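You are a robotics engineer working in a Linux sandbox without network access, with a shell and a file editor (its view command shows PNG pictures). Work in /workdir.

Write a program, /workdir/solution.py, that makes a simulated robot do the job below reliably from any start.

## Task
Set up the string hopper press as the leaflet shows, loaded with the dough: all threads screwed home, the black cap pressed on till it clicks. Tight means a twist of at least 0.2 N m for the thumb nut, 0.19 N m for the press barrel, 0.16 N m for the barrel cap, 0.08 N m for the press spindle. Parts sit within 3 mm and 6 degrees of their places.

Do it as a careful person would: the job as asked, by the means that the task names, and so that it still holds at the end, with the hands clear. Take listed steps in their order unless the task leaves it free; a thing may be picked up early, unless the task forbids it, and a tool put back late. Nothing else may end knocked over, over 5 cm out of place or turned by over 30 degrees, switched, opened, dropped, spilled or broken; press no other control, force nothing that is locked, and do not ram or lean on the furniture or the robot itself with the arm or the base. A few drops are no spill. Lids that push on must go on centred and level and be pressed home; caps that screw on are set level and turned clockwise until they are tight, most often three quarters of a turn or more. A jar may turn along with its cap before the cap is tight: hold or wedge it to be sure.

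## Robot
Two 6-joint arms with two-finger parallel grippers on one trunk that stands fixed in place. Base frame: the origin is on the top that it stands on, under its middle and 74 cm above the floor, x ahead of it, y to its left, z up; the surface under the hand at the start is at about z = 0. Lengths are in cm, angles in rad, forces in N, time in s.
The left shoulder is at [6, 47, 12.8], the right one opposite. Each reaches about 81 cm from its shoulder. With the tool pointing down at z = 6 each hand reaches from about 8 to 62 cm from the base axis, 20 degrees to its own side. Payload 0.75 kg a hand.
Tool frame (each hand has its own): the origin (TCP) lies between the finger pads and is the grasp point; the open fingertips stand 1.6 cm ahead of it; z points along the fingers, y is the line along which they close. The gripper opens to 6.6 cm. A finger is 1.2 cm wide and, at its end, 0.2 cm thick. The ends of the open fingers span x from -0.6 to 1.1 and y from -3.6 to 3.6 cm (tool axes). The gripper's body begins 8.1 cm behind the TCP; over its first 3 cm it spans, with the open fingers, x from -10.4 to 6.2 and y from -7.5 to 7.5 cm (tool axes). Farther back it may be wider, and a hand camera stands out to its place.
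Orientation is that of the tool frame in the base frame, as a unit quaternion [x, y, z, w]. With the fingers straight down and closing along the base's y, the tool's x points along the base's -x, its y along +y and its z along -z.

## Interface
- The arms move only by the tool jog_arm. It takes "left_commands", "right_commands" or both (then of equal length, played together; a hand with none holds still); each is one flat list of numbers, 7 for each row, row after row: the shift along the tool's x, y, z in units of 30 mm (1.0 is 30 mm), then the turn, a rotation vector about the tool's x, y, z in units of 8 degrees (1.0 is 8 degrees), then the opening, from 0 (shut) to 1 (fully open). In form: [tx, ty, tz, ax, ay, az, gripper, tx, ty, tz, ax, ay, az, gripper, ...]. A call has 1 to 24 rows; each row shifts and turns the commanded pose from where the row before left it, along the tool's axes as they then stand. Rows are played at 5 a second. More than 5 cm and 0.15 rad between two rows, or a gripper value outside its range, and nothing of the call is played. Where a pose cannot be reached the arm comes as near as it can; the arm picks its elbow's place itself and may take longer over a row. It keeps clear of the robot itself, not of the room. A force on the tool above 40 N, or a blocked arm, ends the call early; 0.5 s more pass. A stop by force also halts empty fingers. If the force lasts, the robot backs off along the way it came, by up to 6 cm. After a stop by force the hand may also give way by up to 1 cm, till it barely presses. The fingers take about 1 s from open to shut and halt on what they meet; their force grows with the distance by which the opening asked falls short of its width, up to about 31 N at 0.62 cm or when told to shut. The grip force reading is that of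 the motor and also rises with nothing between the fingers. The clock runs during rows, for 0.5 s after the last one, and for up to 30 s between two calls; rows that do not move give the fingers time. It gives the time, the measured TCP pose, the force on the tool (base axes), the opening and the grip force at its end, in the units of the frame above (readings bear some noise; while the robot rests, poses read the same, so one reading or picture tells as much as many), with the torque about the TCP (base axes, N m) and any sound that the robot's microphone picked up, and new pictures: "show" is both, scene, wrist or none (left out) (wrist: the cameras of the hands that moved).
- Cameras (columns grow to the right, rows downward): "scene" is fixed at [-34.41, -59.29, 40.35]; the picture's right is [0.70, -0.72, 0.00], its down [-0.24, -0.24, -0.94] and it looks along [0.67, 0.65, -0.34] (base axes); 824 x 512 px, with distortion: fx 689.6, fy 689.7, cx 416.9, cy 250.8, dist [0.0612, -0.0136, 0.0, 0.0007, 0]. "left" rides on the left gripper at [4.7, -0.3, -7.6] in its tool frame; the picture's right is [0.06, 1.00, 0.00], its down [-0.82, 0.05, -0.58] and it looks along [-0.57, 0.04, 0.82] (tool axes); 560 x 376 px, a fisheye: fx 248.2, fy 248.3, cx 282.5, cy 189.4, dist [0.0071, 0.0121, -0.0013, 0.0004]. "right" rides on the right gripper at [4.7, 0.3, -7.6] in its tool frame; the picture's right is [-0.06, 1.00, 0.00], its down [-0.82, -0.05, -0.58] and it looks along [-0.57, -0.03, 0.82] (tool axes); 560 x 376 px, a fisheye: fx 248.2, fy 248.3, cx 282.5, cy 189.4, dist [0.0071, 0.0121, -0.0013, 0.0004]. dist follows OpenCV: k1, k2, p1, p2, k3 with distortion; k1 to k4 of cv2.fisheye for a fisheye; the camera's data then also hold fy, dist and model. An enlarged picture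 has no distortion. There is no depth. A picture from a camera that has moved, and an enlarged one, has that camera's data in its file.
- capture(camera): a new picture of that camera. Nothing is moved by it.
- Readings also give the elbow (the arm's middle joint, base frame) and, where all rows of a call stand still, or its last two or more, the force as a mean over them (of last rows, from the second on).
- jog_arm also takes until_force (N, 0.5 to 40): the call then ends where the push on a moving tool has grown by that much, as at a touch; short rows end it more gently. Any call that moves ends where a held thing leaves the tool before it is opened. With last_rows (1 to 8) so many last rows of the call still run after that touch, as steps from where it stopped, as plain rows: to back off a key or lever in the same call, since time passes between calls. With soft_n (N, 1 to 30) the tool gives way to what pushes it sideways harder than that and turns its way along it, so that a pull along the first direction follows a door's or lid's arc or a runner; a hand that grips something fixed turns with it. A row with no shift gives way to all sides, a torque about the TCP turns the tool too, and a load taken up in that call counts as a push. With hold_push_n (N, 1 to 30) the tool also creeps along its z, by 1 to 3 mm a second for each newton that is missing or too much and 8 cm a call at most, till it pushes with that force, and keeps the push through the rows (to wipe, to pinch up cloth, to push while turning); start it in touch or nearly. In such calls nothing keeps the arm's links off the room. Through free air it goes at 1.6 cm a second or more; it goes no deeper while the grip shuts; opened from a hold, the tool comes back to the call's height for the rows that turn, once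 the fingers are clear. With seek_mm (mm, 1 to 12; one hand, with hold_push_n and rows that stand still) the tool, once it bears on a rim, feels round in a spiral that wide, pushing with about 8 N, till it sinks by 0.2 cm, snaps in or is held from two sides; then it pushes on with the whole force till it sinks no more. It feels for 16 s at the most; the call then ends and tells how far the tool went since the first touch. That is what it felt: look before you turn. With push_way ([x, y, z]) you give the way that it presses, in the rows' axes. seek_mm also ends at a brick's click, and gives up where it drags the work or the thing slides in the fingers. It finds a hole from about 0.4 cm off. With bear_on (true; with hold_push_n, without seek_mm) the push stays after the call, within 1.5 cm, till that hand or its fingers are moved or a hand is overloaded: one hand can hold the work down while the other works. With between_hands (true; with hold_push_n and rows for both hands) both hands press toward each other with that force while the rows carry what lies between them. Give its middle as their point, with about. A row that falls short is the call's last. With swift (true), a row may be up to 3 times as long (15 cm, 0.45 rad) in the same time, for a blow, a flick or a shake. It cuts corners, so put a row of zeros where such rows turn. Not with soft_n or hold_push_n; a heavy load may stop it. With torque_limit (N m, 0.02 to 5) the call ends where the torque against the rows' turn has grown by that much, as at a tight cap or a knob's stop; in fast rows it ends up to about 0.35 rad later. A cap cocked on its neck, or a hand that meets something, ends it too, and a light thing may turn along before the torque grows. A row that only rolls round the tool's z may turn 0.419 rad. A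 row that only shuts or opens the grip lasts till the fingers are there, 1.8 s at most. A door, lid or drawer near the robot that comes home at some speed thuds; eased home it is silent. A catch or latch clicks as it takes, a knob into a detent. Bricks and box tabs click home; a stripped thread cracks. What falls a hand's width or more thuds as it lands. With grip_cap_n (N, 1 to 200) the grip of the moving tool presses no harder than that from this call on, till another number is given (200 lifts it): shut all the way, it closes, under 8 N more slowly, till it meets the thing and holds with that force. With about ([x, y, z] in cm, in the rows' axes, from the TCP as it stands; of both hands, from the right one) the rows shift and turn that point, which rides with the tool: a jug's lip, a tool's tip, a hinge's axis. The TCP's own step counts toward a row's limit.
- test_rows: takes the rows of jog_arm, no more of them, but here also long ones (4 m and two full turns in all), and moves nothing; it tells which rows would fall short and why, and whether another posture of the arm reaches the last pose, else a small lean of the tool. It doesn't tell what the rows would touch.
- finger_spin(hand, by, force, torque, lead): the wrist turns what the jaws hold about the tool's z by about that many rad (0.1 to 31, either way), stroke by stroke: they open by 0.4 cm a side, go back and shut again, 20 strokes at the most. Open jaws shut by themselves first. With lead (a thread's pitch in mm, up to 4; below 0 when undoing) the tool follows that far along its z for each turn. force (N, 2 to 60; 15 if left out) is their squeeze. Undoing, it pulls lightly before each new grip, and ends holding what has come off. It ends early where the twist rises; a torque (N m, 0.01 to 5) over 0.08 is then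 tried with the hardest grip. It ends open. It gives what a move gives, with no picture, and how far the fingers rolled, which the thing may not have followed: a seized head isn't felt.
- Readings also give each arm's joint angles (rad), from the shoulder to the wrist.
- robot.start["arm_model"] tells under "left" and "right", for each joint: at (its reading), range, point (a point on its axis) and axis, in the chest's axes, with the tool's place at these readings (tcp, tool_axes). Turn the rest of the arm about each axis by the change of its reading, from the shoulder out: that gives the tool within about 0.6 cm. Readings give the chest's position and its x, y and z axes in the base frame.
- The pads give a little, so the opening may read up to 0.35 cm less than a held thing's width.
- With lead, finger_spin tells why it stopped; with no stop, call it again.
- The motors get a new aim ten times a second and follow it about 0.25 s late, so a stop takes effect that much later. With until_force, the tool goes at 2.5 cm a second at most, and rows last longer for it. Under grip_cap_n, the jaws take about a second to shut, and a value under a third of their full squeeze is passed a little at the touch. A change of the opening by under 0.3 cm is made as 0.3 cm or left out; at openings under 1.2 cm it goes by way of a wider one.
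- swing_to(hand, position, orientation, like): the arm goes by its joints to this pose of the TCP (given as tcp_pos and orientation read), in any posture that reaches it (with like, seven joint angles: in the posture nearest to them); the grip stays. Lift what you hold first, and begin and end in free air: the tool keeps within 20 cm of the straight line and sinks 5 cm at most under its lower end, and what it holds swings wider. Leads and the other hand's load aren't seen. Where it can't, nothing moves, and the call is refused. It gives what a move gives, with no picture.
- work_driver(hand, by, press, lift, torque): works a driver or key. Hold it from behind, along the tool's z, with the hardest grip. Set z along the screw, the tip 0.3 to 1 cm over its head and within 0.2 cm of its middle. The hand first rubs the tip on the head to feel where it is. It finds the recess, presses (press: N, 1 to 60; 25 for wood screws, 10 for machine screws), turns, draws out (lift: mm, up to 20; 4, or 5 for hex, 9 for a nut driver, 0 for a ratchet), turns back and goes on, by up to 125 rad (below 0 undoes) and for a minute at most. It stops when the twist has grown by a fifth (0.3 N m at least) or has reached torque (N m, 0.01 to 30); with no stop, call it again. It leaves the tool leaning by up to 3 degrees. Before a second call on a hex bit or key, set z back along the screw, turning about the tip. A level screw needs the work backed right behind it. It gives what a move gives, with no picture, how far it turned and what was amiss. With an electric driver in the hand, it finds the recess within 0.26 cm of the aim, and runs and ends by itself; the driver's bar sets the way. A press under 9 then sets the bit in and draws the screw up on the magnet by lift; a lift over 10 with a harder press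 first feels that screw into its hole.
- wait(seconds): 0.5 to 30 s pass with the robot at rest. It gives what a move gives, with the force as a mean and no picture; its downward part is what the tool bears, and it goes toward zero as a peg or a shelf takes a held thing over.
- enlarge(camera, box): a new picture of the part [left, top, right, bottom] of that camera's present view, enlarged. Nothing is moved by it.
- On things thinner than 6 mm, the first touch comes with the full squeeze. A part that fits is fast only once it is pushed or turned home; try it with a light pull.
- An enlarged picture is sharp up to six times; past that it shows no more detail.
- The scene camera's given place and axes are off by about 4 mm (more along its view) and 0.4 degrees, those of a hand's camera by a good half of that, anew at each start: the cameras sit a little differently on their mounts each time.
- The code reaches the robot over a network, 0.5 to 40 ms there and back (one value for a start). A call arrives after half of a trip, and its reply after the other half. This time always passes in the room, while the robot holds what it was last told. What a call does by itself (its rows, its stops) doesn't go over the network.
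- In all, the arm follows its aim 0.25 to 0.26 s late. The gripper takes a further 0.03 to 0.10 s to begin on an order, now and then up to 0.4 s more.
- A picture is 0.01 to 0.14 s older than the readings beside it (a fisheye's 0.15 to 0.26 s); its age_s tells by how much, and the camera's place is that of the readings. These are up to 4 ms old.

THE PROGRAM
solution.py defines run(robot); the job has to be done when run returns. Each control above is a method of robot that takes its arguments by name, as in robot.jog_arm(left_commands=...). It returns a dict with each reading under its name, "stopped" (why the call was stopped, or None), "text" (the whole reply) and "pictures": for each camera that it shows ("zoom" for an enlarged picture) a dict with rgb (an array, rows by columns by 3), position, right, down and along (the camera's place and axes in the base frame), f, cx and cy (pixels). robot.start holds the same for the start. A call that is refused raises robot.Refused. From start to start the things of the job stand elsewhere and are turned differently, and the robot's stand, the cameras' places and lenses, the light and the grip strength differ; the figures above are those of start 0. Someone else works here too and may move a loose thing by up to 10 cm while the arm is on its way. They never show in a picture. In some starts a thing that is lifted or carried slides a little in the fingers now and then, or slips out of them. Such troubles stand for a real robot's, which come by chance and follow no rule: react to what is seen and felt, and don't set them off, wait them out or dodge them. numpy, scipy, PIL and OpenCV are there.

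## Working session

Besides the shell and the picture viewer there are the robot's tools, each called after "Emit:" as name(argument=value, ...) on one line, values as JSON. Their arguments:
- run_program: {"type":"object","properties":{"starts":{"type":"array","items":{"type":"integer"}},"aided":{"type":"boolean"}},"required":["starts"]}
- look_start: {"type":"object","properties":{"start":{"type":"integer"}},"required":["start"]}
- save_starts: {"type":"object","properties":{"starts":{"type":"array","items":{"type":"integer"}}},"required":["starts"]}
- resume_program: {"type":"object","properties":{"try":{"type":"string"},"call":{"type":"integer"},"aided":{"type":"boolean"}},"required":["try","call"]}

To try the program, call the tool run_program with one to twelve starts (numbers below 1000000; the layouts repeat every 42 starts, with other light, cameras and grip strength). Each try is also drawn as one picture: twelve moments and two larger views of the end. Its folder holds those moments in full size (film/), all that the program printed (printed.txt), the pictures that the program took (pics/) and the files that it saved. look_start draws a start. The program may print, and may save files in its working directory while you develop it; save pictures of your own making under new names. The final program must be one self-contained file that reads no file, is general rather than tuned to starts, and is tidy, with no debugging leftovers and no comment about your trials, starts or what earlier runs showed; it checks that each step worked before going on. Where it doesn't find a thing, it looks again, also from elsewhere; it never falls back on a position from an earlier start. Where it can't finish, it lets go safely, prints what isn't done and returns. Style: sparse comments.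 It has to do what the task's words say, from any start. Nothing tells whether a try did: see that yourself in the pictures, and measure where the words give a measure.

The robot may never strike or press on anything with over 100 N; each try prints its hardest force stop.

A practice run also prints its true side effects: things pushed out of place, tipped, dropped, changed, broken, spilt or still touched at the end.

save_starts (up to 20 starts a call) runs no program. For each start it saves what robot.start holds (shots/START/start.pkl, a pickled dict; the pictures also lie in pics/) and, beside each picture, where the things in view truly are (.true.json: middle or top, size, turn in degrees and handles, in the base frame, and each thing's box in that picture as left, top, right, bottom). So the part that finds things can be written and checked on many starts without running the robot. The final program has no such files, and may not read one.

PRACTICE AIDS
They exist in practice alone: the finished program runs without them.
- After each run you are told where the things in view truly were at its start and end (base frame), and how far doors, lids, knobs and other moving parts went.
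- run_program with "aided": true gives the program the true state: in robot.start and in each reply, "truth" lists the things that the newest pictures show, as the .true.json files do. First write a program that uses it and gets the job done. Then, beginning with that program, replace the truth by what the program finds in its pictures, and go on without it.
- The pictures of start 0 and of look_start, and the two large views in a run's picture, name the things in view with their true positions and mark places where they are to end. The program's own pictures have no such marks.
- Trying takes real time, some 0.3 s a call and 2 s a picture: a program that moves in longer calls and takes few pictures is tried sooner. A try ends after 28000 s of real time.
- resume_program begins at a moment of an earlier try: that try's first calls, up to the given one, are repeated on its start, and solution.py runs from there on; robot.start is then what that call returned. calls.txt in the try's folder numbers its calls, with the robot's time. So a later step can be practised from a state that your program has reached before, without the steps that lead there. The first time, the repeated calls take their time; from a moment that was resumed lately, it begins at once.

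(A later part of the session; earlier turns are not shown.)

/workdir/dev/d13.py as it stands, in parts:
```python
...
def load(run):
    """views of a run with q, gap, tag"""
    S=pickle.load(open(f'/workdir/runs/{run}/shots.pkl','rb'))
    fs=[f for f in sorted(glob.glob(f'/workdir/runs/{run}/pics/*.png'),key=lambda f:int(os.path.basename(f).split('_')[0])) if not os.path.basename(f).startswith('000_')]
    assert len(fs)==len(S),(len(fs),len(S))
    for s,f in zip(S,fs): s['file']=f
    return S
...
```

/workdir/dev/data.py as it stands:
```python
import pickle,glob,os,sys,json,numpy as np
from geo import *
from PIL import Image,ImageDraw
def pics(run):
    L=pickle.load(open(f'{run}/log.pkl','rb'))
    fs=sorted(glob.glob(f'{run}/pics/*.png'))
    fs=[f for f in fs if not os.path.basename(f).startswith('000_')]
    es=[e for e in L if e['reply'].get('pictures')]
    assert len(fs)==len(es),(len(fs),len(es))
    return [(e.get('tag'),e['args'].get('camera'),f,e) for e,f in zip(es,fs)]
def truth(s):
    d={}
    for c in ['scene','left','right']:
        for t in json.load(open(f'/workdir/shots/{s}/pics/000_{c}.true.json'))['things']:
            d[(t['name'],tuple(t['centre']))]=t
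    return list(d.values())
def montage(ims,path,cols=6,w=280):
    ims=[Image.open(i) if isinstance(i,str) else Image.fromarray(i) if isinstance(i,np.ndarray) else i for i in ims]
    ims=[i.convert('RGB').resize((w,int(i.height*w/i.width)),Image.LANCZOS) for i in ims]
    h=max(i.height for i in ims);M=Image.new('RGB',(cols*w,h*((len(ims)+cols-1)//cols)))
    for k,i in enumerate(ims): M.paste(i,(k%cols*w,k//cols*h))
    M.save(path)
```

```bash
cd /workdir && awk '/===== dough/,/===== barrel/' runs/024_start0/log.txt | cut -c1-200; echo;  awk '/===== dough/,/TROUBLE the barrel/' runs/024_start11/log.txt | grep -v found | cut -c1-200
```

```text
 1064 #808 ===== dough
 1064 #808 SAVED dough cpu 117 rss 401
 1077 #816 study dough r 0.84 n214 [ 0.1  -0.09  0.32] [-0.  -1.   0.2] ERR [-0.15 -0.52  0.3 ] tilt 0/0
 1085 #821 dough r 0.69 n225 [ 0.08  0.   -0.04] [ 0.1 -0.  -0. ] ERR [-0.08 -0.52  0.26] tilt 0/0
 1092 #826   !! stopped in row 2 (right hand): the held thing left the tool; the commanded pose is now the []
 1092 #826 TROUBLE the right arm was stopped: stopped in row 2 (right hand): the held thing left the tool; the commanded pose is 
 1106 #836 study dough r 0.37 n246 [0.21 0.35 0.17] [-0.2 -0.3  0. ] ERR [-0.08 -0.36  0.43] tilt 1/0
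 1137 #866 found dough 1.26 [ 37. -25.   3.] ERR [-0.23 -0.53 -0.04] tilt 1/0
 1137 #866 looks 8 cpu 123
 1154 #875 study dough r 0.40 n222 [0.23 0.19 0.32] [ 1.  -1.1 -0. ] ERR [-0.04 -0.38  0.27] tilt 1/0
 1166 #881 dough r 0.34 n233 [-0.07 -0.41 -1.09] [2.  5.1 0. ] ERR [ 0.1  -0.87 -0.83] tilt 5/0
 1168 #884 dough r 0.39 n267 [0.12 0.06 0.69] [-2.  -4.6 -0. ] ERR [ 0.02 -0.73 -0.12] tilt 0/0
 1174 #889 grip r off [-0.07  0.03 -0.11] [ 0.1 -0.3  0.7] gap 2.85 sq 1.5 F [ 2.  1. -0.]
 1177 #892 held dough r 0.43 n171 [ 0.06  0.02 -0.24] [ 0.1  1.7 -4.8] 
 1177 #892 held dough r 0.50 n176 [ 0.2   0.02 -0.41] [ -1.1  -1.  -10.8] 
 1181 #895 station r 0.47 n688 [ 0.06  0.04 -0.19] [ 0.4 -0.6  0.4] ERR [-0.29 -0.22 -0.26] tilt 1/0 dyaw -1
 1181 #896 mate r 0.82 n327 [0.05 0.01 0.25] [-0.  0. -0.] 
 1181 #897 held dough r 0.48 n127 [ 0.04  0.02 -0.07] [ 0.7 -1.2 -6.9] 
 1181 #897 held dough r 0.50 n128 [ 0.05  0.02 -0.09] [ 1.  -1.6 -6.8] 
 1194 #910 held dough r 0.45 n135 [ 0.2   0.06 -0.14] [-0.7  2.9  0.6] 
 1194 #910 held dough r 0.48 n137 [ 0.29  0.11 -0.19] [-1.7  5.2  0.3] 
 1194 #910 TROUBLE the dough has slid in the fingers
 1196 #913 held dough r 0.52 n125 [ 0.06  0.03 -0.06] [ 0.6  0.2 -4.2] 
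 1196 #913 held dough r 0.53 n125 [ 0.07  0.03 -0.06] [ 0.6  0.3 -5.2] 
 1198 #916 station r 0.49 n721 [-0.01  0.02  0.22] [-0.1 -0.   0. ] ERR [-0.3  -0.2  -0.04] tilt 1/0 dyaw -1
 1198 #917 mate r 0.79 n311 [ 0.06 -0.07  0.04] [-0.  0. -0.] 
 1198 #918 held dough r 0.58 n123 [ 0.01  0.03 -0.02] [ 0.5 -0.2 -3.9] 
 1198 #918 held dough r 0.60 n122 [ 0.01  0.03 -0.01] [ 0.4 -0.  -4.9] 
 1203 #923 held dough r 0.49 n121 [-0.01  0.02  0.01] [-0.3  0.5 -3.5] 
 1203 #923 held dough r 0.52 n129 [-0.03  0.04  0.05] [-0.8  1.  -6.5] 
 1206 #924 sink r off [-0.1  0.   0. ] [ 0.1 -0.2 -0.1] gap 2.82 sq 0.5 F [1. 3. 4.] 0.05
 1211 #929 station r 0.46 n741 [ 0.04 -0.01 -0.13] [-0.2  0.3 -0.6] ERR [-0.24 -0.2  -0.17] tilt 1/0 dyaw -2
 1211 #930 mate r 0.41 n1212 [-0.01 -0.01  0.07] [-0.2 -0.1  0.2] 
 1211 #930 seat dough r 0.47 n159 [0.02 0.08 0.06] [ 2.2 -0.1  0. ] ERR [ 0.39 -0.28 -0.02] tilt 2/0
 1211 #930 verify r [0.07 0.19 0.49 0.  ] [0.01 0.01 0.06]
 1211 #930 ===== barrel

 1286 #955 ===== dough
 1286 #955 SAVED dough cpu 120 rss 418
 1297 #963 study dough r 0.78 n213 [-0.01  0.02  0.17] [-0.4 -0.7  0. ] ERR [-0.    0.1   0.24] tilt 0/0
 1306 #968 dough r 0.88 n226 [ 0.05 -0.02 -0.07] [-0.1  0.1 -0. ] ERR [0.06 0.09 0.18] tilt 0/0
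 1315 #975   !! stopped in row 2 (right hand): the held thing left the tool; the commanded pose is now the []
 1315 #975 TROUBLE the right arm was stopped: stopped in row 2 (right hand): the held thing left the tool; the commanded pose is 
 1328 #985 study dough r 0.55 n244 [ 0.18  0.33 -0.01] [ 0.1 -0.1  0. ] ERR [0.03 0.12 0.16] tilt 0/0
 1339 #990 dough r 0.60 n226 [ 0.01 -0.16 -0.28] [0.1 0.7 0.1] ERR [ 0.07 -0.04 -0.12] tilt 1/0
 1347 #996   !! stopped in row 2 (right hand): the held thing left the tool; the commanded pose is now the []
 1347 #996 TROUBLE the right arm was stopped: stopped in row 2 (right hand): the held thing left the tool; the commanded pose is 
 1360 #1006 study dough r 0.34 n246 [ 1.1  -0.12  0.31] [-0.8 -1.4 -0. ] ERR [0.21 0.18 0.19] tilt 1/0
 1391 #1032 looks 6 cpu 125
 1410 #1042 study dough r 0.50 n217 [-0.13 -0.06  0.22] [ 0.1 -0.   0.3] ERR [-0.03  0.02  0.2 ] tilt 0/0
 1424 #1048 dough r 0.58 n178 [ 0.15  0.42 -0.85] [ 0.5 -0.1  0. ] ERR [ 0.12  0.42 -0.65] tilt 0/0
 1429 #1052   !! stopped in row 2 (right hand): the held thing left the tool; the commanded pose is now the []
 1429 #1052 TROUBLE the right arm was stopped: stopped in row 2 (right hand): the held thing left the tool; the commanded pose is 
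 1442 #1062 study dough r 0.36 n244 [0.32 0.57 0.79] [-0.3  0.2 -0.3] ERR [0.25 0.2  0.14] tilt 0/0
 1452 #1067 dough r 0.35 n246 [-0.07  0.02 -0.16] [ 0.  -0.1  0. ] ERR [ 0.17  0.22 -0.02] tilt 0/0
 1458 #1071 grip r off [ 0.05 -0.04 -0.15] [ 0.3 -0.5  0.5] gap 2.82 sq 0.0 F [ 0.  0. -0.]
 1460 #1074 held dough r 0.71 n175 [ 0.03 -0.   -0.2 ] [ 0.3 -0.9  2.8] 
 1460 #1074 held dough r 0.72 n175 [ 0.05 -0.   -0.22] [ 0.5 -1.2  3.8] 
 1464 #1077 station r 0.59 n625 [ 0.09 -0.15  0.03] [-0.4 -0.6 -0.2] ERR [ 0.05  0.57 -0.13] tilt 0/0 dyaw -1
 1464 #1078 mate r 0.82 n336 [-0.03  0.06  0.22] [ 0.  0. -0.] 
 1464 #1079 held dough r 0.88 n146 [ 0.03 -0.01 -0.01] [ 0.2 -0.1  2.6] 
 1464 #1079 held dough r 0.87 n147 [ 0.04 -0.01 -0.02] [ 0.3 -0.2  3.2] 
 1476 #1088 sink r off [-0.08 -0.02 -0.39] [0.  0.1 0. ] gap 2.82 sq 0.7 F [1. 3. 4.] 0.05
 1480 #1093 station r 0.53 n721 [0.06 0.18 0.14] [ 0.3 -0.1 -0.1] ERR [0.1  0.72 0.01] tilt 0/0 dyaw -1
 1480 #1094 mate r 0.54 n1135 [-0.04 -0.08  0.03] [-0.3  0.1  0.3] 
 1480 #1094 seat dough r 0.43 n172 [-0.15  0.21  0.13] [ 0.8 -0.8  0. ] ERR [-0.05  0.24  0.17] tilt 1/0
 1480 #1094 verify r [1.03 0.45 0.25 0.  ] [ 0.2  -0.16  0.13]
 1480 #1094 ===== barrel
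 1480 #1094 SAVED barrel cpu 127 rss 418
 1493 #1102 study barrel r 0.11 n940 [ 8.19  2.76 -0.55] [  54.6 -154.1   42.8] ERR [-24.5   14.87   0.83] tilt 85/94
 1524 #1126 looks 4 cpu 131
 1555 #1148 looks 2 cpu 134
 1626 #1210 looks 17 cpu 152
 1696 #1245 looks 2 cpu 158
 1754 #1281 looks 4 cpu 163
 1807 #1314 looks 2 cpu 169
 1861 #1348 looks 3 cpu 174
 1906 #1373 looks 1 cpu 178
 1911 #1374 TROUBLE the barrel is nowhere to be seen
```

```bash
cd /workdir && grep -n -i "dough" runs/022_start*/log.txt | head -20; cat dev/mont.py; sed -n 815,830p runs/024_start0/calls.txt | cut -c1-250
```

```text
runs/022_start13/log.txt:59:  249 #171 ===== dough
runs/022_start13/log.txt:60:  257 #177 dough r score 0.88 n 188 moved [0.08 0.29 0.  ] [-0.3  0.2  0. ]
runs/022_start13/log.txt:62:  266 #184 held dough r score 0.32 n 131 moved [-0.01 -0.24 -0.02] [ 0.5  2.1 -0.9]
runs/022_start13/log.txt:63:  266 #184 SAVED held_dough
runs/022_start13/log.txt:66:  271 #189 held dough r score 0.40 n 107 moved [-0.61  0.2   1.34] [ 2.2  7.8 -2.6]
runs/022_start13/log.txt:69:  283 #199 SAVED in_dough
runs/022_start13/log.txt:72:  287 #204 check dough r score 0.27 n 167 moved [ 0.3 -0.4 -0.2] [-1.3 -0.4 -0. ]
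runs/022_start13/log.txt:73:  287 #204    truth dough [12.4, -17.9, 1.6] local [ 7.23 16.27  1.25] yaw 167.0 tilt 89 [-0.8, 4.1]
runs/022_start13/log.txt:75:  294 #206 SAVED dough
runs/022_start3/log.txt:57:  248 #172 ===== dough
runs/022_start3/log.txt:58:  252 #177 dough r score 0.64 n 192 moved [-0.06  0.13  0.33] [-0.2 -0.2 -0. ]
runs/022_start3/log.txt:60:  264 #187 held dough r score 0.29 n 134 moved [ 0.04 -0.24  0.07] [ 0.5  1.6 -1. ]
runs/022_start3/log.txt:61:  264 #187 SAVED held_dough
runs/022_start3/log.txt:64:  269 #192 held dough r score 0.33 n 148 moved [ 0.02 -0.02  0.13] [-0.7 -1.1 -0.1]
runs/022_start3/log.txt:67:  277 #198 SAVED in_dough
runs/022_start3/log.txt:69:  281 #203 check dough r score 0.84 n 201 moved [-0.11  0.04  0.26] [ 0.8 -0.5  0. ]
runs/022_start3/log.txt:70:  281 #203    truth dough [20.9, -4.0, 10.6] local [-0.34  2.75 10.63] yaw 51.0 tilt 0 [8.2, 13.0]
runs/022_start3/log.txt:72:  285 #204 SAVED dough
runs/022_start8/log.txt:58:  252 #166 ===== dough
runs/022_start8/log.txt:59:  256 #171 dough r score 0.78 n 244 moved [0.13 0.09 0.15] [ 0.1 -0.  -0. ]
import sys,glob;sys.path.insert(0,'/workdir/dev')
from data import montage
# usage: mont.py cols width file...   (run:NN = fit picture at call NN, run:pNN = program picture)
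fs=[]
for a in sys.argv[3:]:
    if ':' in a:
        r,ns=a.split(':')
        for n in ns.split(','):
            if n[0]=='p': fs.append(sorted(glob.glob(f'/workdir/runs/{r}/pics/*.png'),key=lambda f:int(f.split('/')[-1].split('_')[0]))[int(n[1:])])
            else: fs.append(f'/workdir/runs/{r}/fit_{int(n):04d}.jpg')
    else: fs.append(a)
montage(fs,'/tmp/m.png',int(sys.argv[1]),int(sys.argv[2]))
815 1077.1 s jog_arm
816 1077.1 s enlarge
817 1080.0 s jog_arm
818 1081.3 s jog_arm
819 1084.2 s jog_arm
820 1085.1 s jog_arm
821 1085.1 s enlarge
822 1086.3 s jog_arm
823 1088.2 s jog_arm
824 1089.2 s jog_arm
825 1089.9 s jog_arm
826 1092.5 s jog_arm
827 1095.2 s jog_arm
828 1096.5 s jog_arm
829 1097.3 s swing_to
830 1098.2 s jog_arm
```

```bash
cd /workdir && python dev/mont.py 4 400 024_start0:821,836,875,881,892,897,910,930 024_start11:968,985,1006,1074; grep -n -i -A12 "===== dough" runs/022_start3/log.txt runs/022_start8/log.txt | cut -c1-200; grep -n "dough" runs/022_start3/solution.py | cut -c1-220
```

```text
runs/022_start3/log.txt:57:  248 #172 ===== dough
runs/022_start3/log.txt-58-  252 #177 dough r score 0.64 n 192 moved [-0.06  0.13  0.33] [-0.2 -0.2 -0. ]
runs/022_start3/log.txt-59-  261 #184 grip r off [ 0.08 -0.02  0.21] [0.3 0.6 0. ] gap 2.75 sq 6.0 F [-2.36 -0.78 -0.86]
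runs/022_start3/log.txt-60-  264 #187 held dough r score 0.29 n 134 moved [ 0.04 -0.24  0.07] [ 0.5  1.6 -1. ]
runs/022_start3/log.txt-61-  264 #187 SAVED held_dough
runs/022_start3/log.txt-62-  269 #190 station r score 0.55 n 364 moved [ 0.04  0.13 -0.08] [ 0.7 -0.4 -0. ]
runs/022_start3/log.txt-63-  269 #191 mate r score 0.79 n 334 moved [0.   0.01 0.08] [-0.  0. -0.]
runs/022_start3/log.txt-64-  269 #192 held dough r score 0.33 n 148 moved [ 0.02 -0.02  0.13] [-0.7 -1.1 -0.1]
runs/022_start3/log.txt-65-  276 #197 sink r off [ 0.03 -0.04 -0.2 ] [ 0.   0.3 -0.2] gap 2.72 sq 4.4 F [0.6 2.  5.8] 0.05
runs/022_start3/log.txt-66-  277 #198 sunk True xyz [21.13 -3.37 12.03] q5 0.063 lead 0.005 T -0.00 gap 2.72 sq 4 [0. 5. 1.]
runs/022_start3/log.txt-67-  277 #198 SAVED in_dough
runs/022_start3/log.txt-68-  281 #202 station r score 0.62 n 454 moved [ 0.04 -0.08  0.04] [-0.6 -0.  -0.2]
runs/022_start3/log.txt-69-  281 #203 check dough r score 0.84 n 201 moved [-0.11  0.04  0.26] [ 0.8 -0.5  0. ]
--
runs/022_start8/log.txt:58:  252 #166 ===== dough
runs/022_start8/log.txt-59-  256 #171 dough r score 0.78 n 244 moved [0.13 0.09 0.15] [ 0.1 -0.  -0. ]
runs/022_start8/log.txt-60-  264 #176 grip r off [ 0.15 -0.09  0.14] [ 0.4  0.1 -0.2] gap 2.75 sq 0.7 F [-1.34 -1.06 -0.74]
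runs/022_start8/log.txt-61-  266 #179 held dough r score 0.28 n 167 moved [-0.06  0.21  0.09] [-1.   2.4  1.7]
runs/022_start8/log.txt-62-  266 #179 SAVED held_dough
runs/022_start8/log.txt-63-  271 #182 station r score 0.63 n 453 moved [ 0.05  0.08 -0.18] [ 0.1 -0.4  0. ]
runs/022_start8/log.txt-64-  271 #183 mate r score 0.73 n 315 moved [-0.05 -0.07  0.11] [0.  0.1 0. ]
runs/022_start8/log.txt-65-  271 #184 held dough r score 0.34 n 129 moved [ 0.02 -0.    0.07] [ 0.4 -1.  -0.1]
runs/022_start8/log.txt-66-  281 #192 sink r off [ 0.01  0.08 -0.33] [ 0.3  0.  -0. ] gap 2.81 sq 3.1 F [ 2.9 14.2  5.5] 0.05
runs/022_start8/log.txt-67-  282 #193 sunk True xyz [20.58  5.55 11.78] q5 -0.204 lead 0.007 T -0.04 gap 2.81 sq 4 [-1. -2. -1.]
runs/022_start8/log.txt-68-  282 #193 SAVED in_dough
runs/022_start8/log.txt-69-  286 #197 station r score 0.59 n 389 moved [ 0.03 -0.05  0.17] [0.1 0.1 0.1]
runs/022_start8/log.txt-70-  286 #198 check dough r score 0.86 n 188 moved [0.16 0.11 0.19] [0.6 0.1 0. ]
324:    "dough": Shape(Lathe([(0, 0), (1.35, 0), (1.62, 0.15), (1.7, 0.5), (1.7, 4.3), (1.62, 4.65), (1.35, 4.8), (0, 4.8)],
1183:        if fit.score < (0.12 if thing.kind == "dough" else 0.25):
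1218:    "nut": Grip(1.2, 1.2, 2.75, 0.85, 31), "dough": Grip(3.2, 2.8, 3.4, 1.0, 2.5), "barrel": Grip(7.5, 5.0, 4.8, 0.9, 31),
1305:        if not -0.45 - 0.6 * (thing.kind == "dough") < arm.gap - grip.width < 0.45:
1585:    Step("dough", AXIS @ shift(z=8.19), "steel disc", 0.8, 2.0),
1738: "dough roll":"dough","press piston":"piston","hand wheel":"wheel","thumb nut":"nut","press barrel":"barrel","barrel cap":"cap","press spindle":"spindle","wheel cap":"black cap"}
1882:        if step.name in ('bridge','steel disc','dough','barrel','piston','cap','spindle','wheel','black cap'): do(job,step)
```

View /tmp/m.png

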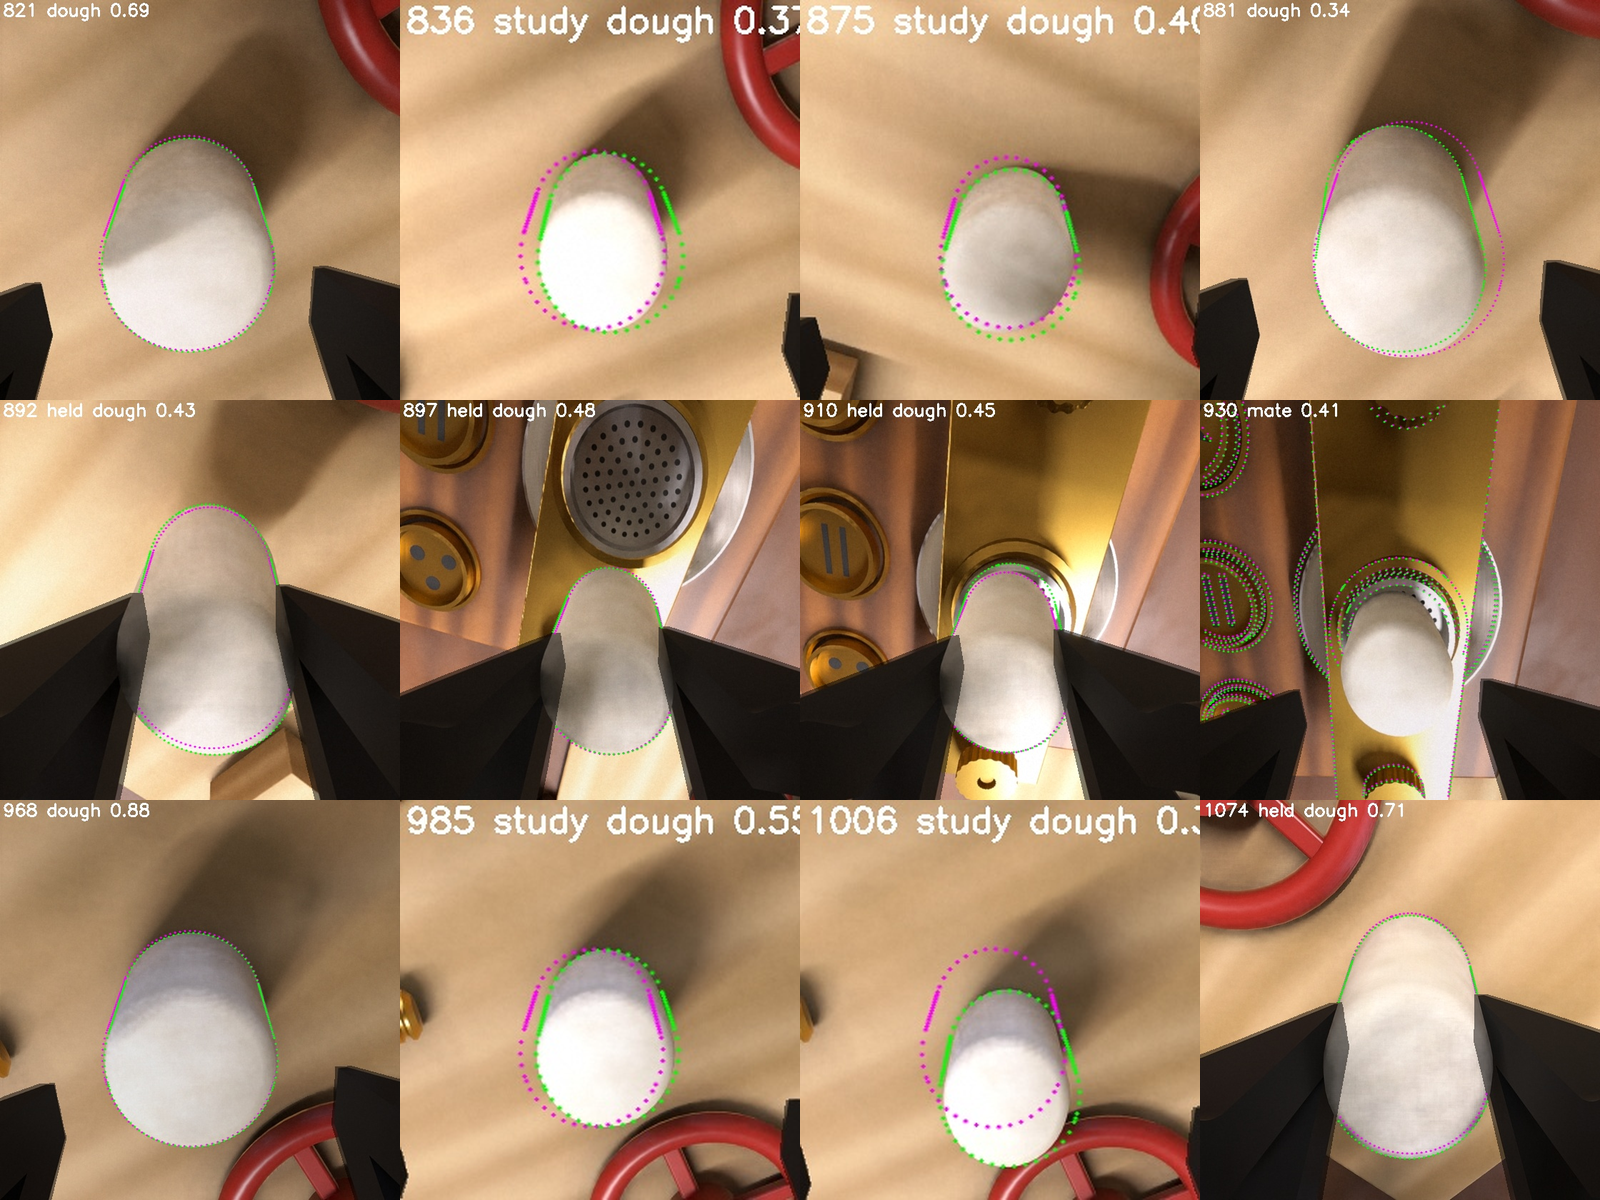

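```bash
cd /workdir && awk '/===== first nut/,0' runs/024_start9/log.txt | cut -c1-200; grep -n "barrel" runs/024_start11/log.txt | head -3 | cut -c1-200;  awk '/===== steel disc/,/===== dough/' runs/024_start11/log.txt | cut -c1-200
```

```text
  621 #447 ===== first nut
  621 #447 SAVED first nut cpu 94 rss 401
  634 #455 study first nut l 0.51 n253 [-0.05 -0.1   0.47] [-0.8  0.9  0.1] ERR [-0.3  -0.32  0.04] tilt 1/0
  643 #460 first nut l 0.36 n202 [ 0.22  0.03 -0.28] [ 0.4 -1.1  0.1] ERR [-0.1  -0.3  -0.25] tilt 0/0
  643 #460 TROUBLE the first nut is not where it was
  654 #468 study first nut l 0.50 n226 [ 0.02 -0.04  0.06] [-0.2 -0.4 -0.3] ERR [-0.29 -0.36  0.1 ] tilt 1/0
  664 #473 first nut l 0.40 n239 [ 0.06  0.   -0.13] [ 0.6 -0.8  0. ] ERR [-0.24 -0.37 -0.04] tilt 0/0
  676 #485 grip l off [-0.07 -0.19  0.05] [-0.1 -0.8  0.1] gap 2.71 sq 22.0 F [ 3. -1. -0.]
  679 #488 held first nut l 0.38 n170 [0.   0.   0.02] [ 0.   0.2 -0. ] 
  679 #488 held first nut l 0.38 n170 [-0.    0.    0.02] [-0.   0.2 -0. ] 
  683 #491 station l 0.47 n693 [-0.08  0.03  0.05] [-0.1 -0.1 -0.4] ERR [-0.49 -0.97  0.06] tilt 0/0 dyaw -1
  683 #492 mate l 0.46 n75 [0.05 0.04 0.02] [-0. -0. -0.] 
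  683 #493 held first nut l 0.30 n146 [-0.02  0.    0.02] [ 0.1  0.3 -0.2] 
  683 #493 held first nut l 0.32 n144 [-0.09  0.01  0.11] [-0.4  1.  -0.1] 
  695 #505 held first nut l 0.30 n146 [ 0.03 -0.01 -0.04] [0.4 0.3 0.3] 
  695 #505 held first nut l 0.30 n147 [ 0.03 -0.01 -0.04] [0.7 0.2 0.2] 
  698 #506 sink l off [-0.09 -0.25  0.11] [-0.1 -0.1 -0.1] gap 2.71 sq 21.9 F [-0.  2. 10.] 0.05
  702 #511 station l 0.49 n686 [-0.03 -0.04  0.03] [0.1 0.3 0.6] ERR [-0.5  -1.02  0.09] tilt 0/0 dyaw -0
  702 #512 mate l 0.58 n370 [-0.03  0.1   0.08] [ 0.   0.1 -0.3] 
  702 #512 seat first nut l 0.22 n201 [ 0.03 -0.07 -0.18] [ 6.  -1.8  0.6] ERR [-0.6  -0.22 -0.16] tilt 6/19
  709 #516 station l 0.52 n714 [ 0.05 -0.15 -0.11] [-0.2 -0.1  0.1] ERR [-0.5  -1.09  0.04] tilt 0/0 dyaw -1
  709 #517 mate l 0.42 n813 [0.01 0.04 0.05] [-0.3 -0.4  0.7] 
  709 #517 seat first nut l 0.23 n254 [ 0.15 -0.24 -0.03] [ 2.4 -6.3  0.1] ERR [-0.51 -0.43 -0.09] tilt 7/19
  714 #520 station l 0.50 n713 [-0.04  0.   -0.14] [-0.   0.3 -0.8] ERR [-0.45 -0.97  0.01] tilt 1/0 dyaw -1
  714 #521 mate l 0.59 n475 [-0.09 -0.03  0.14] [ 0.2 -0.   0.1] 
  714 #521 seat first nut l 0.24 n217 [ 0.08 -0.15 -0.24] [ 5.  -1.3  1. ] ERR [-0.55 -0.28 -0.26] tilt 5/19
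  714 #521 TROUBLE the first nut is not seen in its place
  745 #544 looks 3 cpu 101
  792 #570 looks 3 cpu 105
  862 #644 found wheel 1.68 [ 35. -17.   2.] ERR [-0.67 -0.3  -0.12] tilt 0/0 dyaw -1
  862 #644 found cap 1.66 [ 28. -28.   3.] ERR [-0.85 -0.28  0.1 ] tilt 0/0
  862 #644 found piston 1.62 [ 21. -32.   2.] ERR [-0.87 -0.21  0.18] tilt 1/0
  862 #644 found dough 1.59 [ 41. -40.   2.] ERR [-1.04 -0.45  0.31] tilt 90/90
  862 #644 found steel disc 1.50 [25. -9.  2.] ERR [-0.58 -0.28  0.04] tilt 0/0
  862 #644 found barrel 1.40 [ 45. -17.   4.] ERR [-0.74 -0.37 -0.06] tilt 94/94
  862 #644 found nut 1.31 [36. 21.  1.] ERR [-0.25 -0.51 -0.43] tilt 1/0
  862 #644 found spindle 1.12 [39. -7.  2.] ERR [-0.59 -0.5   0.18] tilt 94/94
  862 #644 found black cap 1.10 [ 51. -33.   1.] ERR [-0.86 -0.74  0.16] tilt 34/34
  862 #644 looks 25 cpu 126
  956 #692 looks 5 cpu 133
 1016 #731 looks 6 cpu 139
 1056 #755 looks 2 cpu 143
 1112 #790 looks 3 cpu 149
 1175 #824 looks 3 cpu 154
 1192 #833 study first nut l 0.43 n254 [-0.15  0.1   0.44] [ 0.5 -0.3  0. ] ERR [-0.41 -0.41  0.01] tilt 0/0
 1204 #839 first nut l 0.43 n235 [ 0.01  0.03 -0.09] [ 0. -0.  0.] ERR [-0.4  -0.39 -0.08] tilt 0/0
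 1213 #847 grip l off [-0.05  0.1  -0.19] [-0.1 -0.6  0.3] gap 2.71 sq 21.6 F [ 5. -5. -0.]
 1216 #850 held first nut l 0.32 n164 [-0.01  0.   -0.04] [ 0.2  2.3 -0.2] 
 1216 #850 held first nut l 0.33 n167 [-0.1  -0.01  0.07] [0.9 1.1 0. ] 
 1221 #853 station l 0.55 n314 [-0.03 -0.11 -0.01] [-0.  0.  0.] ERR [-0.57 -1.08  0.13] tilt 0/0 dyaw -1
 1221 #854 mate l 0.29 n112 [ 0.04  0.1  -0.04] [ 0.  -0.   0.1] 
 1221 #855 held first nut l 0.33 n170 [ 0.01 -0.   -0.03] [ 0.1 -2.4  0. ] 
 1221 #855 held first nut l 0.35 n170 [ 0.01 -0.   -0.03] [ 0.  -2.6  0. ] 
 1227 #861   !! stopped in row 2 (left hand): the force on the tool passed its limit at 40 N (the readings []
 1227 #861 TROUBLE the left arm was stopped: stopped in row 2 (left hand): the force on the tool passed its limit at 40 N (the re
 1229 #864 held first nut l 0.34 n168 [ 0.06  0.   -0.18] [ 0.3  0.5 -0.1] 
 1229 #864 held first nut l 0.30 n168 [ 0.08 -0.   -0.19] [ 1.2  2.2 -0.2] 
 1235 #868 station l 0.49 n656 [ 0.13  0.13 -0.1 ] [ 0.3 -0.   0.2] ERR [-0.44 -0.88  0.03] tilt 0/0 dyaw -0
 1235 #869 mate l 0.25 n71 [-0.04  0.17 -0.06] [ 0.1  0.1 -0.3] 
 1235 #869 TROUBLE the place for the part is not seen
 1235 #869 TROUBLE there is no place to put the first nut down
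 1235 #869 TROUBLE there is no place to put the first nut down
 1235 #869 TROUBLE there is no place to put the first nut down
 1235 #869 TROUBLE there is no place to put the first nut down
 1235 #869 GAVE UP there is no place to put the first nut down
24:  186 #150 found barrel 1.44 [ 47. -15.   3.] ERR [ 0.07  0.16 -0.11] tilt 93/94
342: 1480 #1094 ===== barrel
343: 1480 #1094 SAVED barrel cpu 127 rss 418
 1025 #792 ===== steel disc
 1025 #792 SAVED steel disc cpu 113 rss 418
 1043 #801 study steel disc r 0.44 n461 [-0.27  0.11 -0.16] [ 7.5 12.7  0.6] ERR [-0.06  0.11  0.27] tilt 10/19
 1057 #807 steel disc r 0.82 n399 [ 0.18 -0.06 -0.05] [ -6.6 -12.4  -1.9] ERR [0.01 0.11 0.2 ] tilt 19/19
 1062 #811 grip r off [-0.14  0.07 -0.09] [ 0.1  0.2 -0.7] gap 3.89 sq 19.5 F [ 0. -1. -0.]
 1064 #814 held steel disc r 0.77 n405 [0.01 0.01 0.02] [ 0.2 -0.6  0. ] 
 1064 #814 held steel disc r 0.77 n405 [0.01 0.01 0.02] [ 0.2 -0.6  0. ] 
 1068 #817 station r 0.54 n441 [-0.03 -0.02 -0.1 ] [ 0.7 -0.3  0.1] ERR [0.08 0.63 0.03] tilt 0/0 dyaw -1
 1068 #818 mate r 0.70 n501 [0.04 0.01 0.04] [-0.   0.  -0.1] 
 1068 #819 held steel disc r 0.70 n390 [-0.01 -0.    0.01] [ 0.1 -0.1  0. ] 
 1068 #819 held steel disc r 0.36 n394 [0.09 0.01 0.12] [  1.5 -12.8   1.7] 
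 1080 #832 held steel disc r 0.62 n390 [0. 0. 0.] [0.1 0.  0. ] 
 1080 #832 held steel disc r 0.62 n390 [0. 0. 0.] [ 0.1  0.  -0. ] 
 1082 #833 sink r off [-0.03  0.05  0.15] [ 0.3 -0.1  0. ] gap 3.89 sq 19.1 F [-0. -1. 10.] 0.05
 1087 #838 station r 0.49 n708 [-0.11 -0.03 -0.19] [-0.1  0.4  0.1] ERR [-0.01  0.61 -0.15] tilt 0/0 dyaw -1
 1087 #839 mate r 0.46 n814 [0.08 0.   0.13] [-0.2  0.1 -0.2] 
 1087 #839 seat steel disc r 0.32 n408 [-0.18  0.45  0.5 ] [3.5 1.1 0.1] ERR [-0.06  0.43  0.52] tilt 4/0
 1087 #839 verify r [1.81 1.66 0.82 0.  ] [ 0.21 -0.4   0.5 ]
 1087 #839 TROUBLE the steel disc does not sit right
 1105 #848 study steel disc l 0.52 n446 [ 0.12 -0.22 -0.45] [ 3.8 -1.6 51. ] ERR [0.08 0.19 0.07] tilt 6/0
 1119 #854 steel disc r 0.47 n370 [ 0.05 -0.3   0.04] [ 0.9 -2.4 -0.3] ERR [ 0.11 -0.11  0.11] tilt 6/0
 1129 #864 TROUBLE the fingers missed the steel disc
 1148 #874 study steel disc l 0.64 n465 [-0.01  0.2   0.15] [-6.  -0.3 -0.1] ERR [0.1  0.15 0.27] tilt 1/0
 1163 #880 steel disc r 0.36 n438 [-0.06  0.36  0.58] [-0.2 -1.2  0. ] ERR [0.03 0.51 0.85] tilt 0/0
 1163 #880 TROUBLE the steel disc is not where it was
 1180 #889 study steel disc l 0.41 n464 [-0.08  0.21 -0.05] [ 0.2 -1.  -0.1] ERR [0.   0.35 0.21] tilt 0/0
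 1194 #895 steel disc r 0.34 n432 [-0.    0.13  0.66] [-0.4 -0.2  0. ] ERR [-0.    0.49  0.87] tilt 0/0
 1194 #895 TROUBLE the steel disc is not where it was
 1212 #904 study steel disc l 0.49 n440 [-0.    0.01  0.09] [19.3 10.7  0.4] ERR [0.1  0.19 0.26] tilt 22/0
 1226 #910 steel disc r 0.30 n365 [-0.07 -0.08 -0.02] [ 4.8  2.5 -0.1] ERR [0.05 0.06 0.22] tilt 28/0
 1226 #910 TROUBLE the steel disc is not where it was
 1243 #919 study steel disc l 0.61 n457 [ 0.06 -0.18 -0.02] [-19.4  -8.5   0.2] ERR [0.08 0.18 0.28] tilt 3/0
 1257 #925 steel disc r 0.88 n438 [-0.02 -0.11 -0.1 ] [-0.1 -2.5  0. ] ERR [0.03 0.07 0.18] tilt 0/0
 1262 #929 grip r off [-0.02 -0.03  0.05] [ 0.  -0.4  0.4] gap 3.84 sq 18.4 F [ 4. 11.  4.]
 1265 #932 held steel disc r 0.83 n414 [-0.01  0.01 -0.  ] [ 0.1 -0.1  0.1] 
 1265 #932 held steel disc r 0.83 n414 [-0.01  0.01 -0.  ] [ 0.1 -0.1  0. ] 
 1267 #935 station r 0.51 n744 [ 0.06 -0.01  0.01] [-0.2 -0.3  0.2] ERR [ 0.11  0.61 -0.03] tilt 0/0 dyaw -1
 1267 #936 mate r 0.67 n505 [-0.04  0.01  0.04] [0. 0. 0.] 
 1267 #937 held steel disc r 0.85 n393 [0. 0. 0.] [0.1 0.  0. ] 
 1267 #937 held steel disc r 0.85 n393 [ 0.  0. -0.] [0.1 0.  0. ] 
 1281 #949 sink r off [-0.05  0.05  0.1 ] [0.2 0.1 0. ] gap 3.84 sq 17.9 F [-0.  1.  8.] 0.05
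 1286 #954 station r 0.54 n821 [-0.05 -0.04 -0.3 ] [-0.2  0.1 -0.1] ERR [ 0.07  0.58 -0.33] tilt 0/0 dyaw -1
 1286 #955 mate r 0.56 n1253 [-0.04  0.08  0.15] [0.4 0.2 0.3] 
 1286 #955 seat steel disc r 0.88 n388 [-0.05 -0.04  0.2 ] [ 0.2 -0.2 -0. ] ERR [0.   0.06 0.09] tilt 0/0
 1286 #955 verify r [0.28 0.66 0.06 0.  ] [0.05 0.05 0.2 ]
 1286 #955 ===== dough
```

View /workdir/runs/024_start11/film.png

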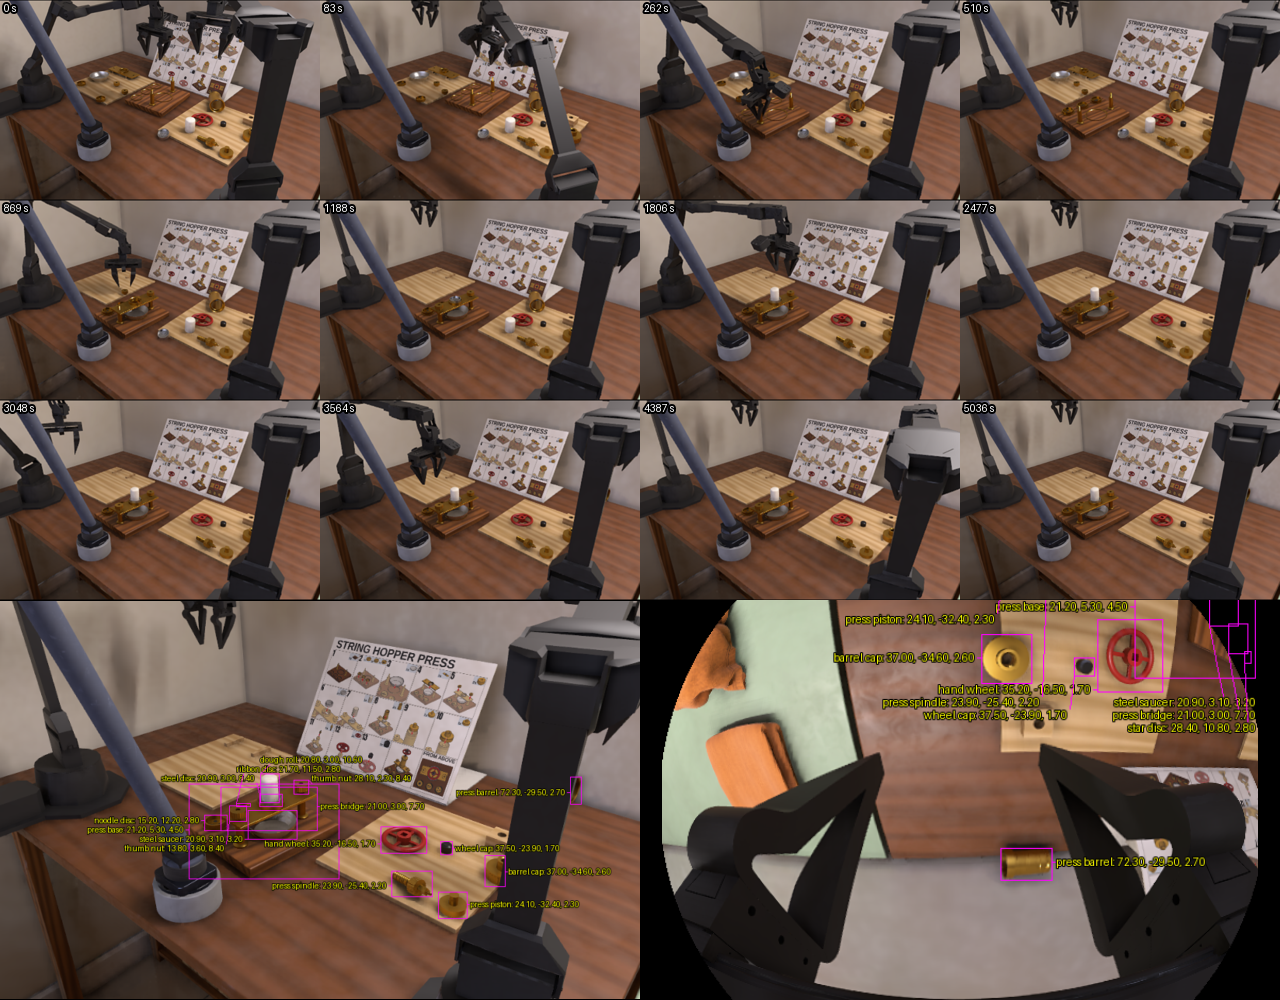

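```bash
cd /workdir && ls runs/024_start11/pics | sed -n 1,6p; ls runs/024_start11/pics | wc -l; ls runs/024_start11/film; python - <<'E'
import pickle,glob
for f in sorted(glob.glob('/workdir/runs/024_start11/looks_*.pkl'))[:3]:
    D=pickle.load(open(f,'rb'));print(f,D['truth']['barrel'],D['truth']['spindle'])
E
sed -n '/#1006/,/#1052/p' runs/024_start11/log.txt | cut -c1-160
```

```text
000_left.json
000_left.png
000_right.json
000_right.png
000_scene.json
000_scene.png
2312
00_0s.png
01_83s.png
02_262s.png
03_510s.png
04_869s.png
05_1188s.png
06_1806s.png
07_2477s.png
08_3048s.png
09_3564s.png
10_4387s.png
11_5036s.png
/workdir/runs/024_start11/looks_0150.pkl [{'name': 'press barrel', 'centre': [47.2, -15.0, 3.6], 'size': [5.7, 5.7, 8.5], 'yaw': 37.0, 'tilt': 94, 'foot_top_z': [0.5, 6.7]}] [{'name': 'press spindle', 'centre': [24.7, -25.6, 2.2], 'size': [2.8, 2.8, 8.3], 'yaw': 82.0, 'tilt': 80, 'foot_top_z': [0.2, 4.3]}]
/workdir/runs/024_start11/looks_0349.pkl [{'name': 'press barrel', 'centre': [47.2, -15.0, 3.6], 'size': [5.7, 5.7, 8.5], 'yaw': 37.0, 'tilt': 94, 'foot_top_z': [0.5, 6.7]}] [{'name': 'press spindle', 'centre': [24.7, -25.6, 2.2], 'size': [2.8, 2.8, 8.3], 'yaw': 82.0, 'tilt': 80, 'foot_top_z': [0.2, 4.3]}]
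/workdir/runs/024_start11/looks_0476.pkl [{'name': 'press barrel', 'centre': [47.2, -15.0, 3.6], 'size': [5.7, 5.7, 8.5], 'yaw': 37.0, 'tilt': 94, 'foot_top_z': [0.5, 6.7]}] [{'name': 'press spindle', 'centre': [24.7, -25.6, 2.2], 'size': [2.8, 2.8, 8.3], 'yaw': 82.0, 'tilt': 80, 'foot_top_z': [0.2, 4.3]}]
 1360 #1006 study dough r 0.34 n246 [ 1.1  -0.12  0.31] [-0.8 -1.4 -0. ] ERR [0.21 0.18 0.19] tilt 1/0
 1391 #1032 found dough 1.33 [ 28. -17.   3.] ERR [ 0.1   0.08 -0.03] tilt 0/0
 1391 #1032 looks 6 cpu 125
 1410 #1042 study dough r 0.50 n217 [-0.13 -0.06  0.22] [ 0.1 -0.   0.3] ERR [-0.03  0.02  0.2 ] tilt 0/0
 1424 #1048 dough r 0.58 n178 [ 0.15  0.42 -0.85] [ 0.5 -0.1  0. ] ERR [ 0.12  0.42 -0.65] tilt 0/0
 1429 #1052   !! stopped in row 2 (right hand): the held thing left the tool; the commanded pose is now the []
```

```bash
cd /workdir && python - <<'E'
import pickle,glob
for f in sorted(glob.glob('/workdir/runs/024_start11/looks_*.pkl'))[2:6]:
    D=pickle.load(open(f,'rb'));print(f[-9:],D['truth']['barrel'][0]['centre'],D['truth']['barrel'][0]['yaw'],D['truth']['spindle'][0]['centre'],D['truth']['spindle'][0]['yaw'])
E
grep -E "capture|enlarge" runs/024_start11/calls.txt | awk '$1>940 && $1<1105' | tr '\n' ';'; grep -cE "capture|enlarge" runs/024_start11/calls.txt; grep -E "capture|enlarge" runs/024_start11/calls.txt | awk '$1<955' | wc -l; ls runs/024_start11/pics | sort -n | grep png | sed -n '250,300p' | tr '\n' ' '
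```

```text
_0476.pkl [47.2, -15.0, 3.6] 37.0 [24.7, -25.6, 2.2] 82.0
_1032.pkl [72.3, -29.5, 2.7] 175.0 [23.9, -25.4, 2.2] 153.0
_1126.pkl [72.3, -29.5, 2.7] 175.0 [23.9, -25.4, 2.2] 153.0
_1148.pkl [72.3, -29.5, 2.7] 175.0 [23.9, -25.4, 2.2] 153.0
954 1285.7 s capture;955 1285.9 s enlarge;959 1290.6 s enlarge;963 1297.3 s enlarge;968 1306.2 s enlarge;981 1321.5 s enlarge;985 1328.5 s enlarge;990 1338.9 s enlarge;1002 1353.5 s enlarge;1006 1360.5 s enlarge;1010 1364.3 s capture;1011 1364.9 s enlarge;1012 1365.0 s enlarge;1015 1370.0 s capture;1016 1370.7 s enlarge;1019 1375.7 s capture;1020 1376.3 s enlarge;1024 1379.9 s capture;1025 1380.5 s enlarge;1026 1380.5 s enlarge;1029 1385.6 s capture;1032 1391.3 s capture;1038 1403.4 s enlarge;1042 1410.1 s enlarge;1048 1423.5 s enlarge;1058 1435.5 s enlarge;1062 1442.4 s enlarge;1067 1452.2 s enlarge;1074 1460.2 s enlarge;1077 1464.5 s capture;1078 1464.6 s enlarge;1079 1464.7 s enlarge;1093 1480.3 s capture;1094 1480.5 s enlarge;1098 1485.9 s enlarge;1102 1493.0 s enlarge;1153
233
1074_zoom.png 1077_right.png 1078_zoom.png 1082_right.png 1083_zoom.png 1084_zoom.png 1087_right.png 1091_right.png 1097_zoom.png 1101_zoom.png 1107_zoom.png 1117_zoom.png 1121_zoom.png 1126_zoom.png 1133_zoom.png 1137_right.png 1138_zoom.png 1139_zoom.png 1153_right.png 1154_zoom.png 1158_zoom.png 1162_zoom.png 1166_right.png 1167_zoom.png 1170_right.png 1173_right.png 1177_right.png 1178_zoom.png 1181_right.png 1184_right.png 1185_zoom.png 1186_zoom.png 1190_right.png 1191_zoom.png 1194_right.png 1197_right.png 1202_right.png 1205_right.png 1208_right.png 1209_zoom.png 1214_left.png 1215_zoom.png 1218_left.png 1219_zoom.png 1220_zoom.png 1223_left.png 1227_left.png 1230_left.png 1231_zoom.png 1232_zoom.png 1235_left.png 
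```

```bash
cd /workdir && ls runs/024_start11/pics | sort -n | grep right.png | awk -F_ '$1>780 && $1<1110' | tr '\n' ' '; python dev/mont.py 4 480 $(ls runs/024_start11/pics | sort -n | grep right.png | awk -F_ '$1>780 && $1<1110 {print "runs/024_start11/pics/"$0}')
```

```text
870_right.png 892_right.png 992_right.png 1011_right.png 1068_right.png 1073_right.png 1077_right.png 1082_right.png 1087_right.png 1091_right.png 
```

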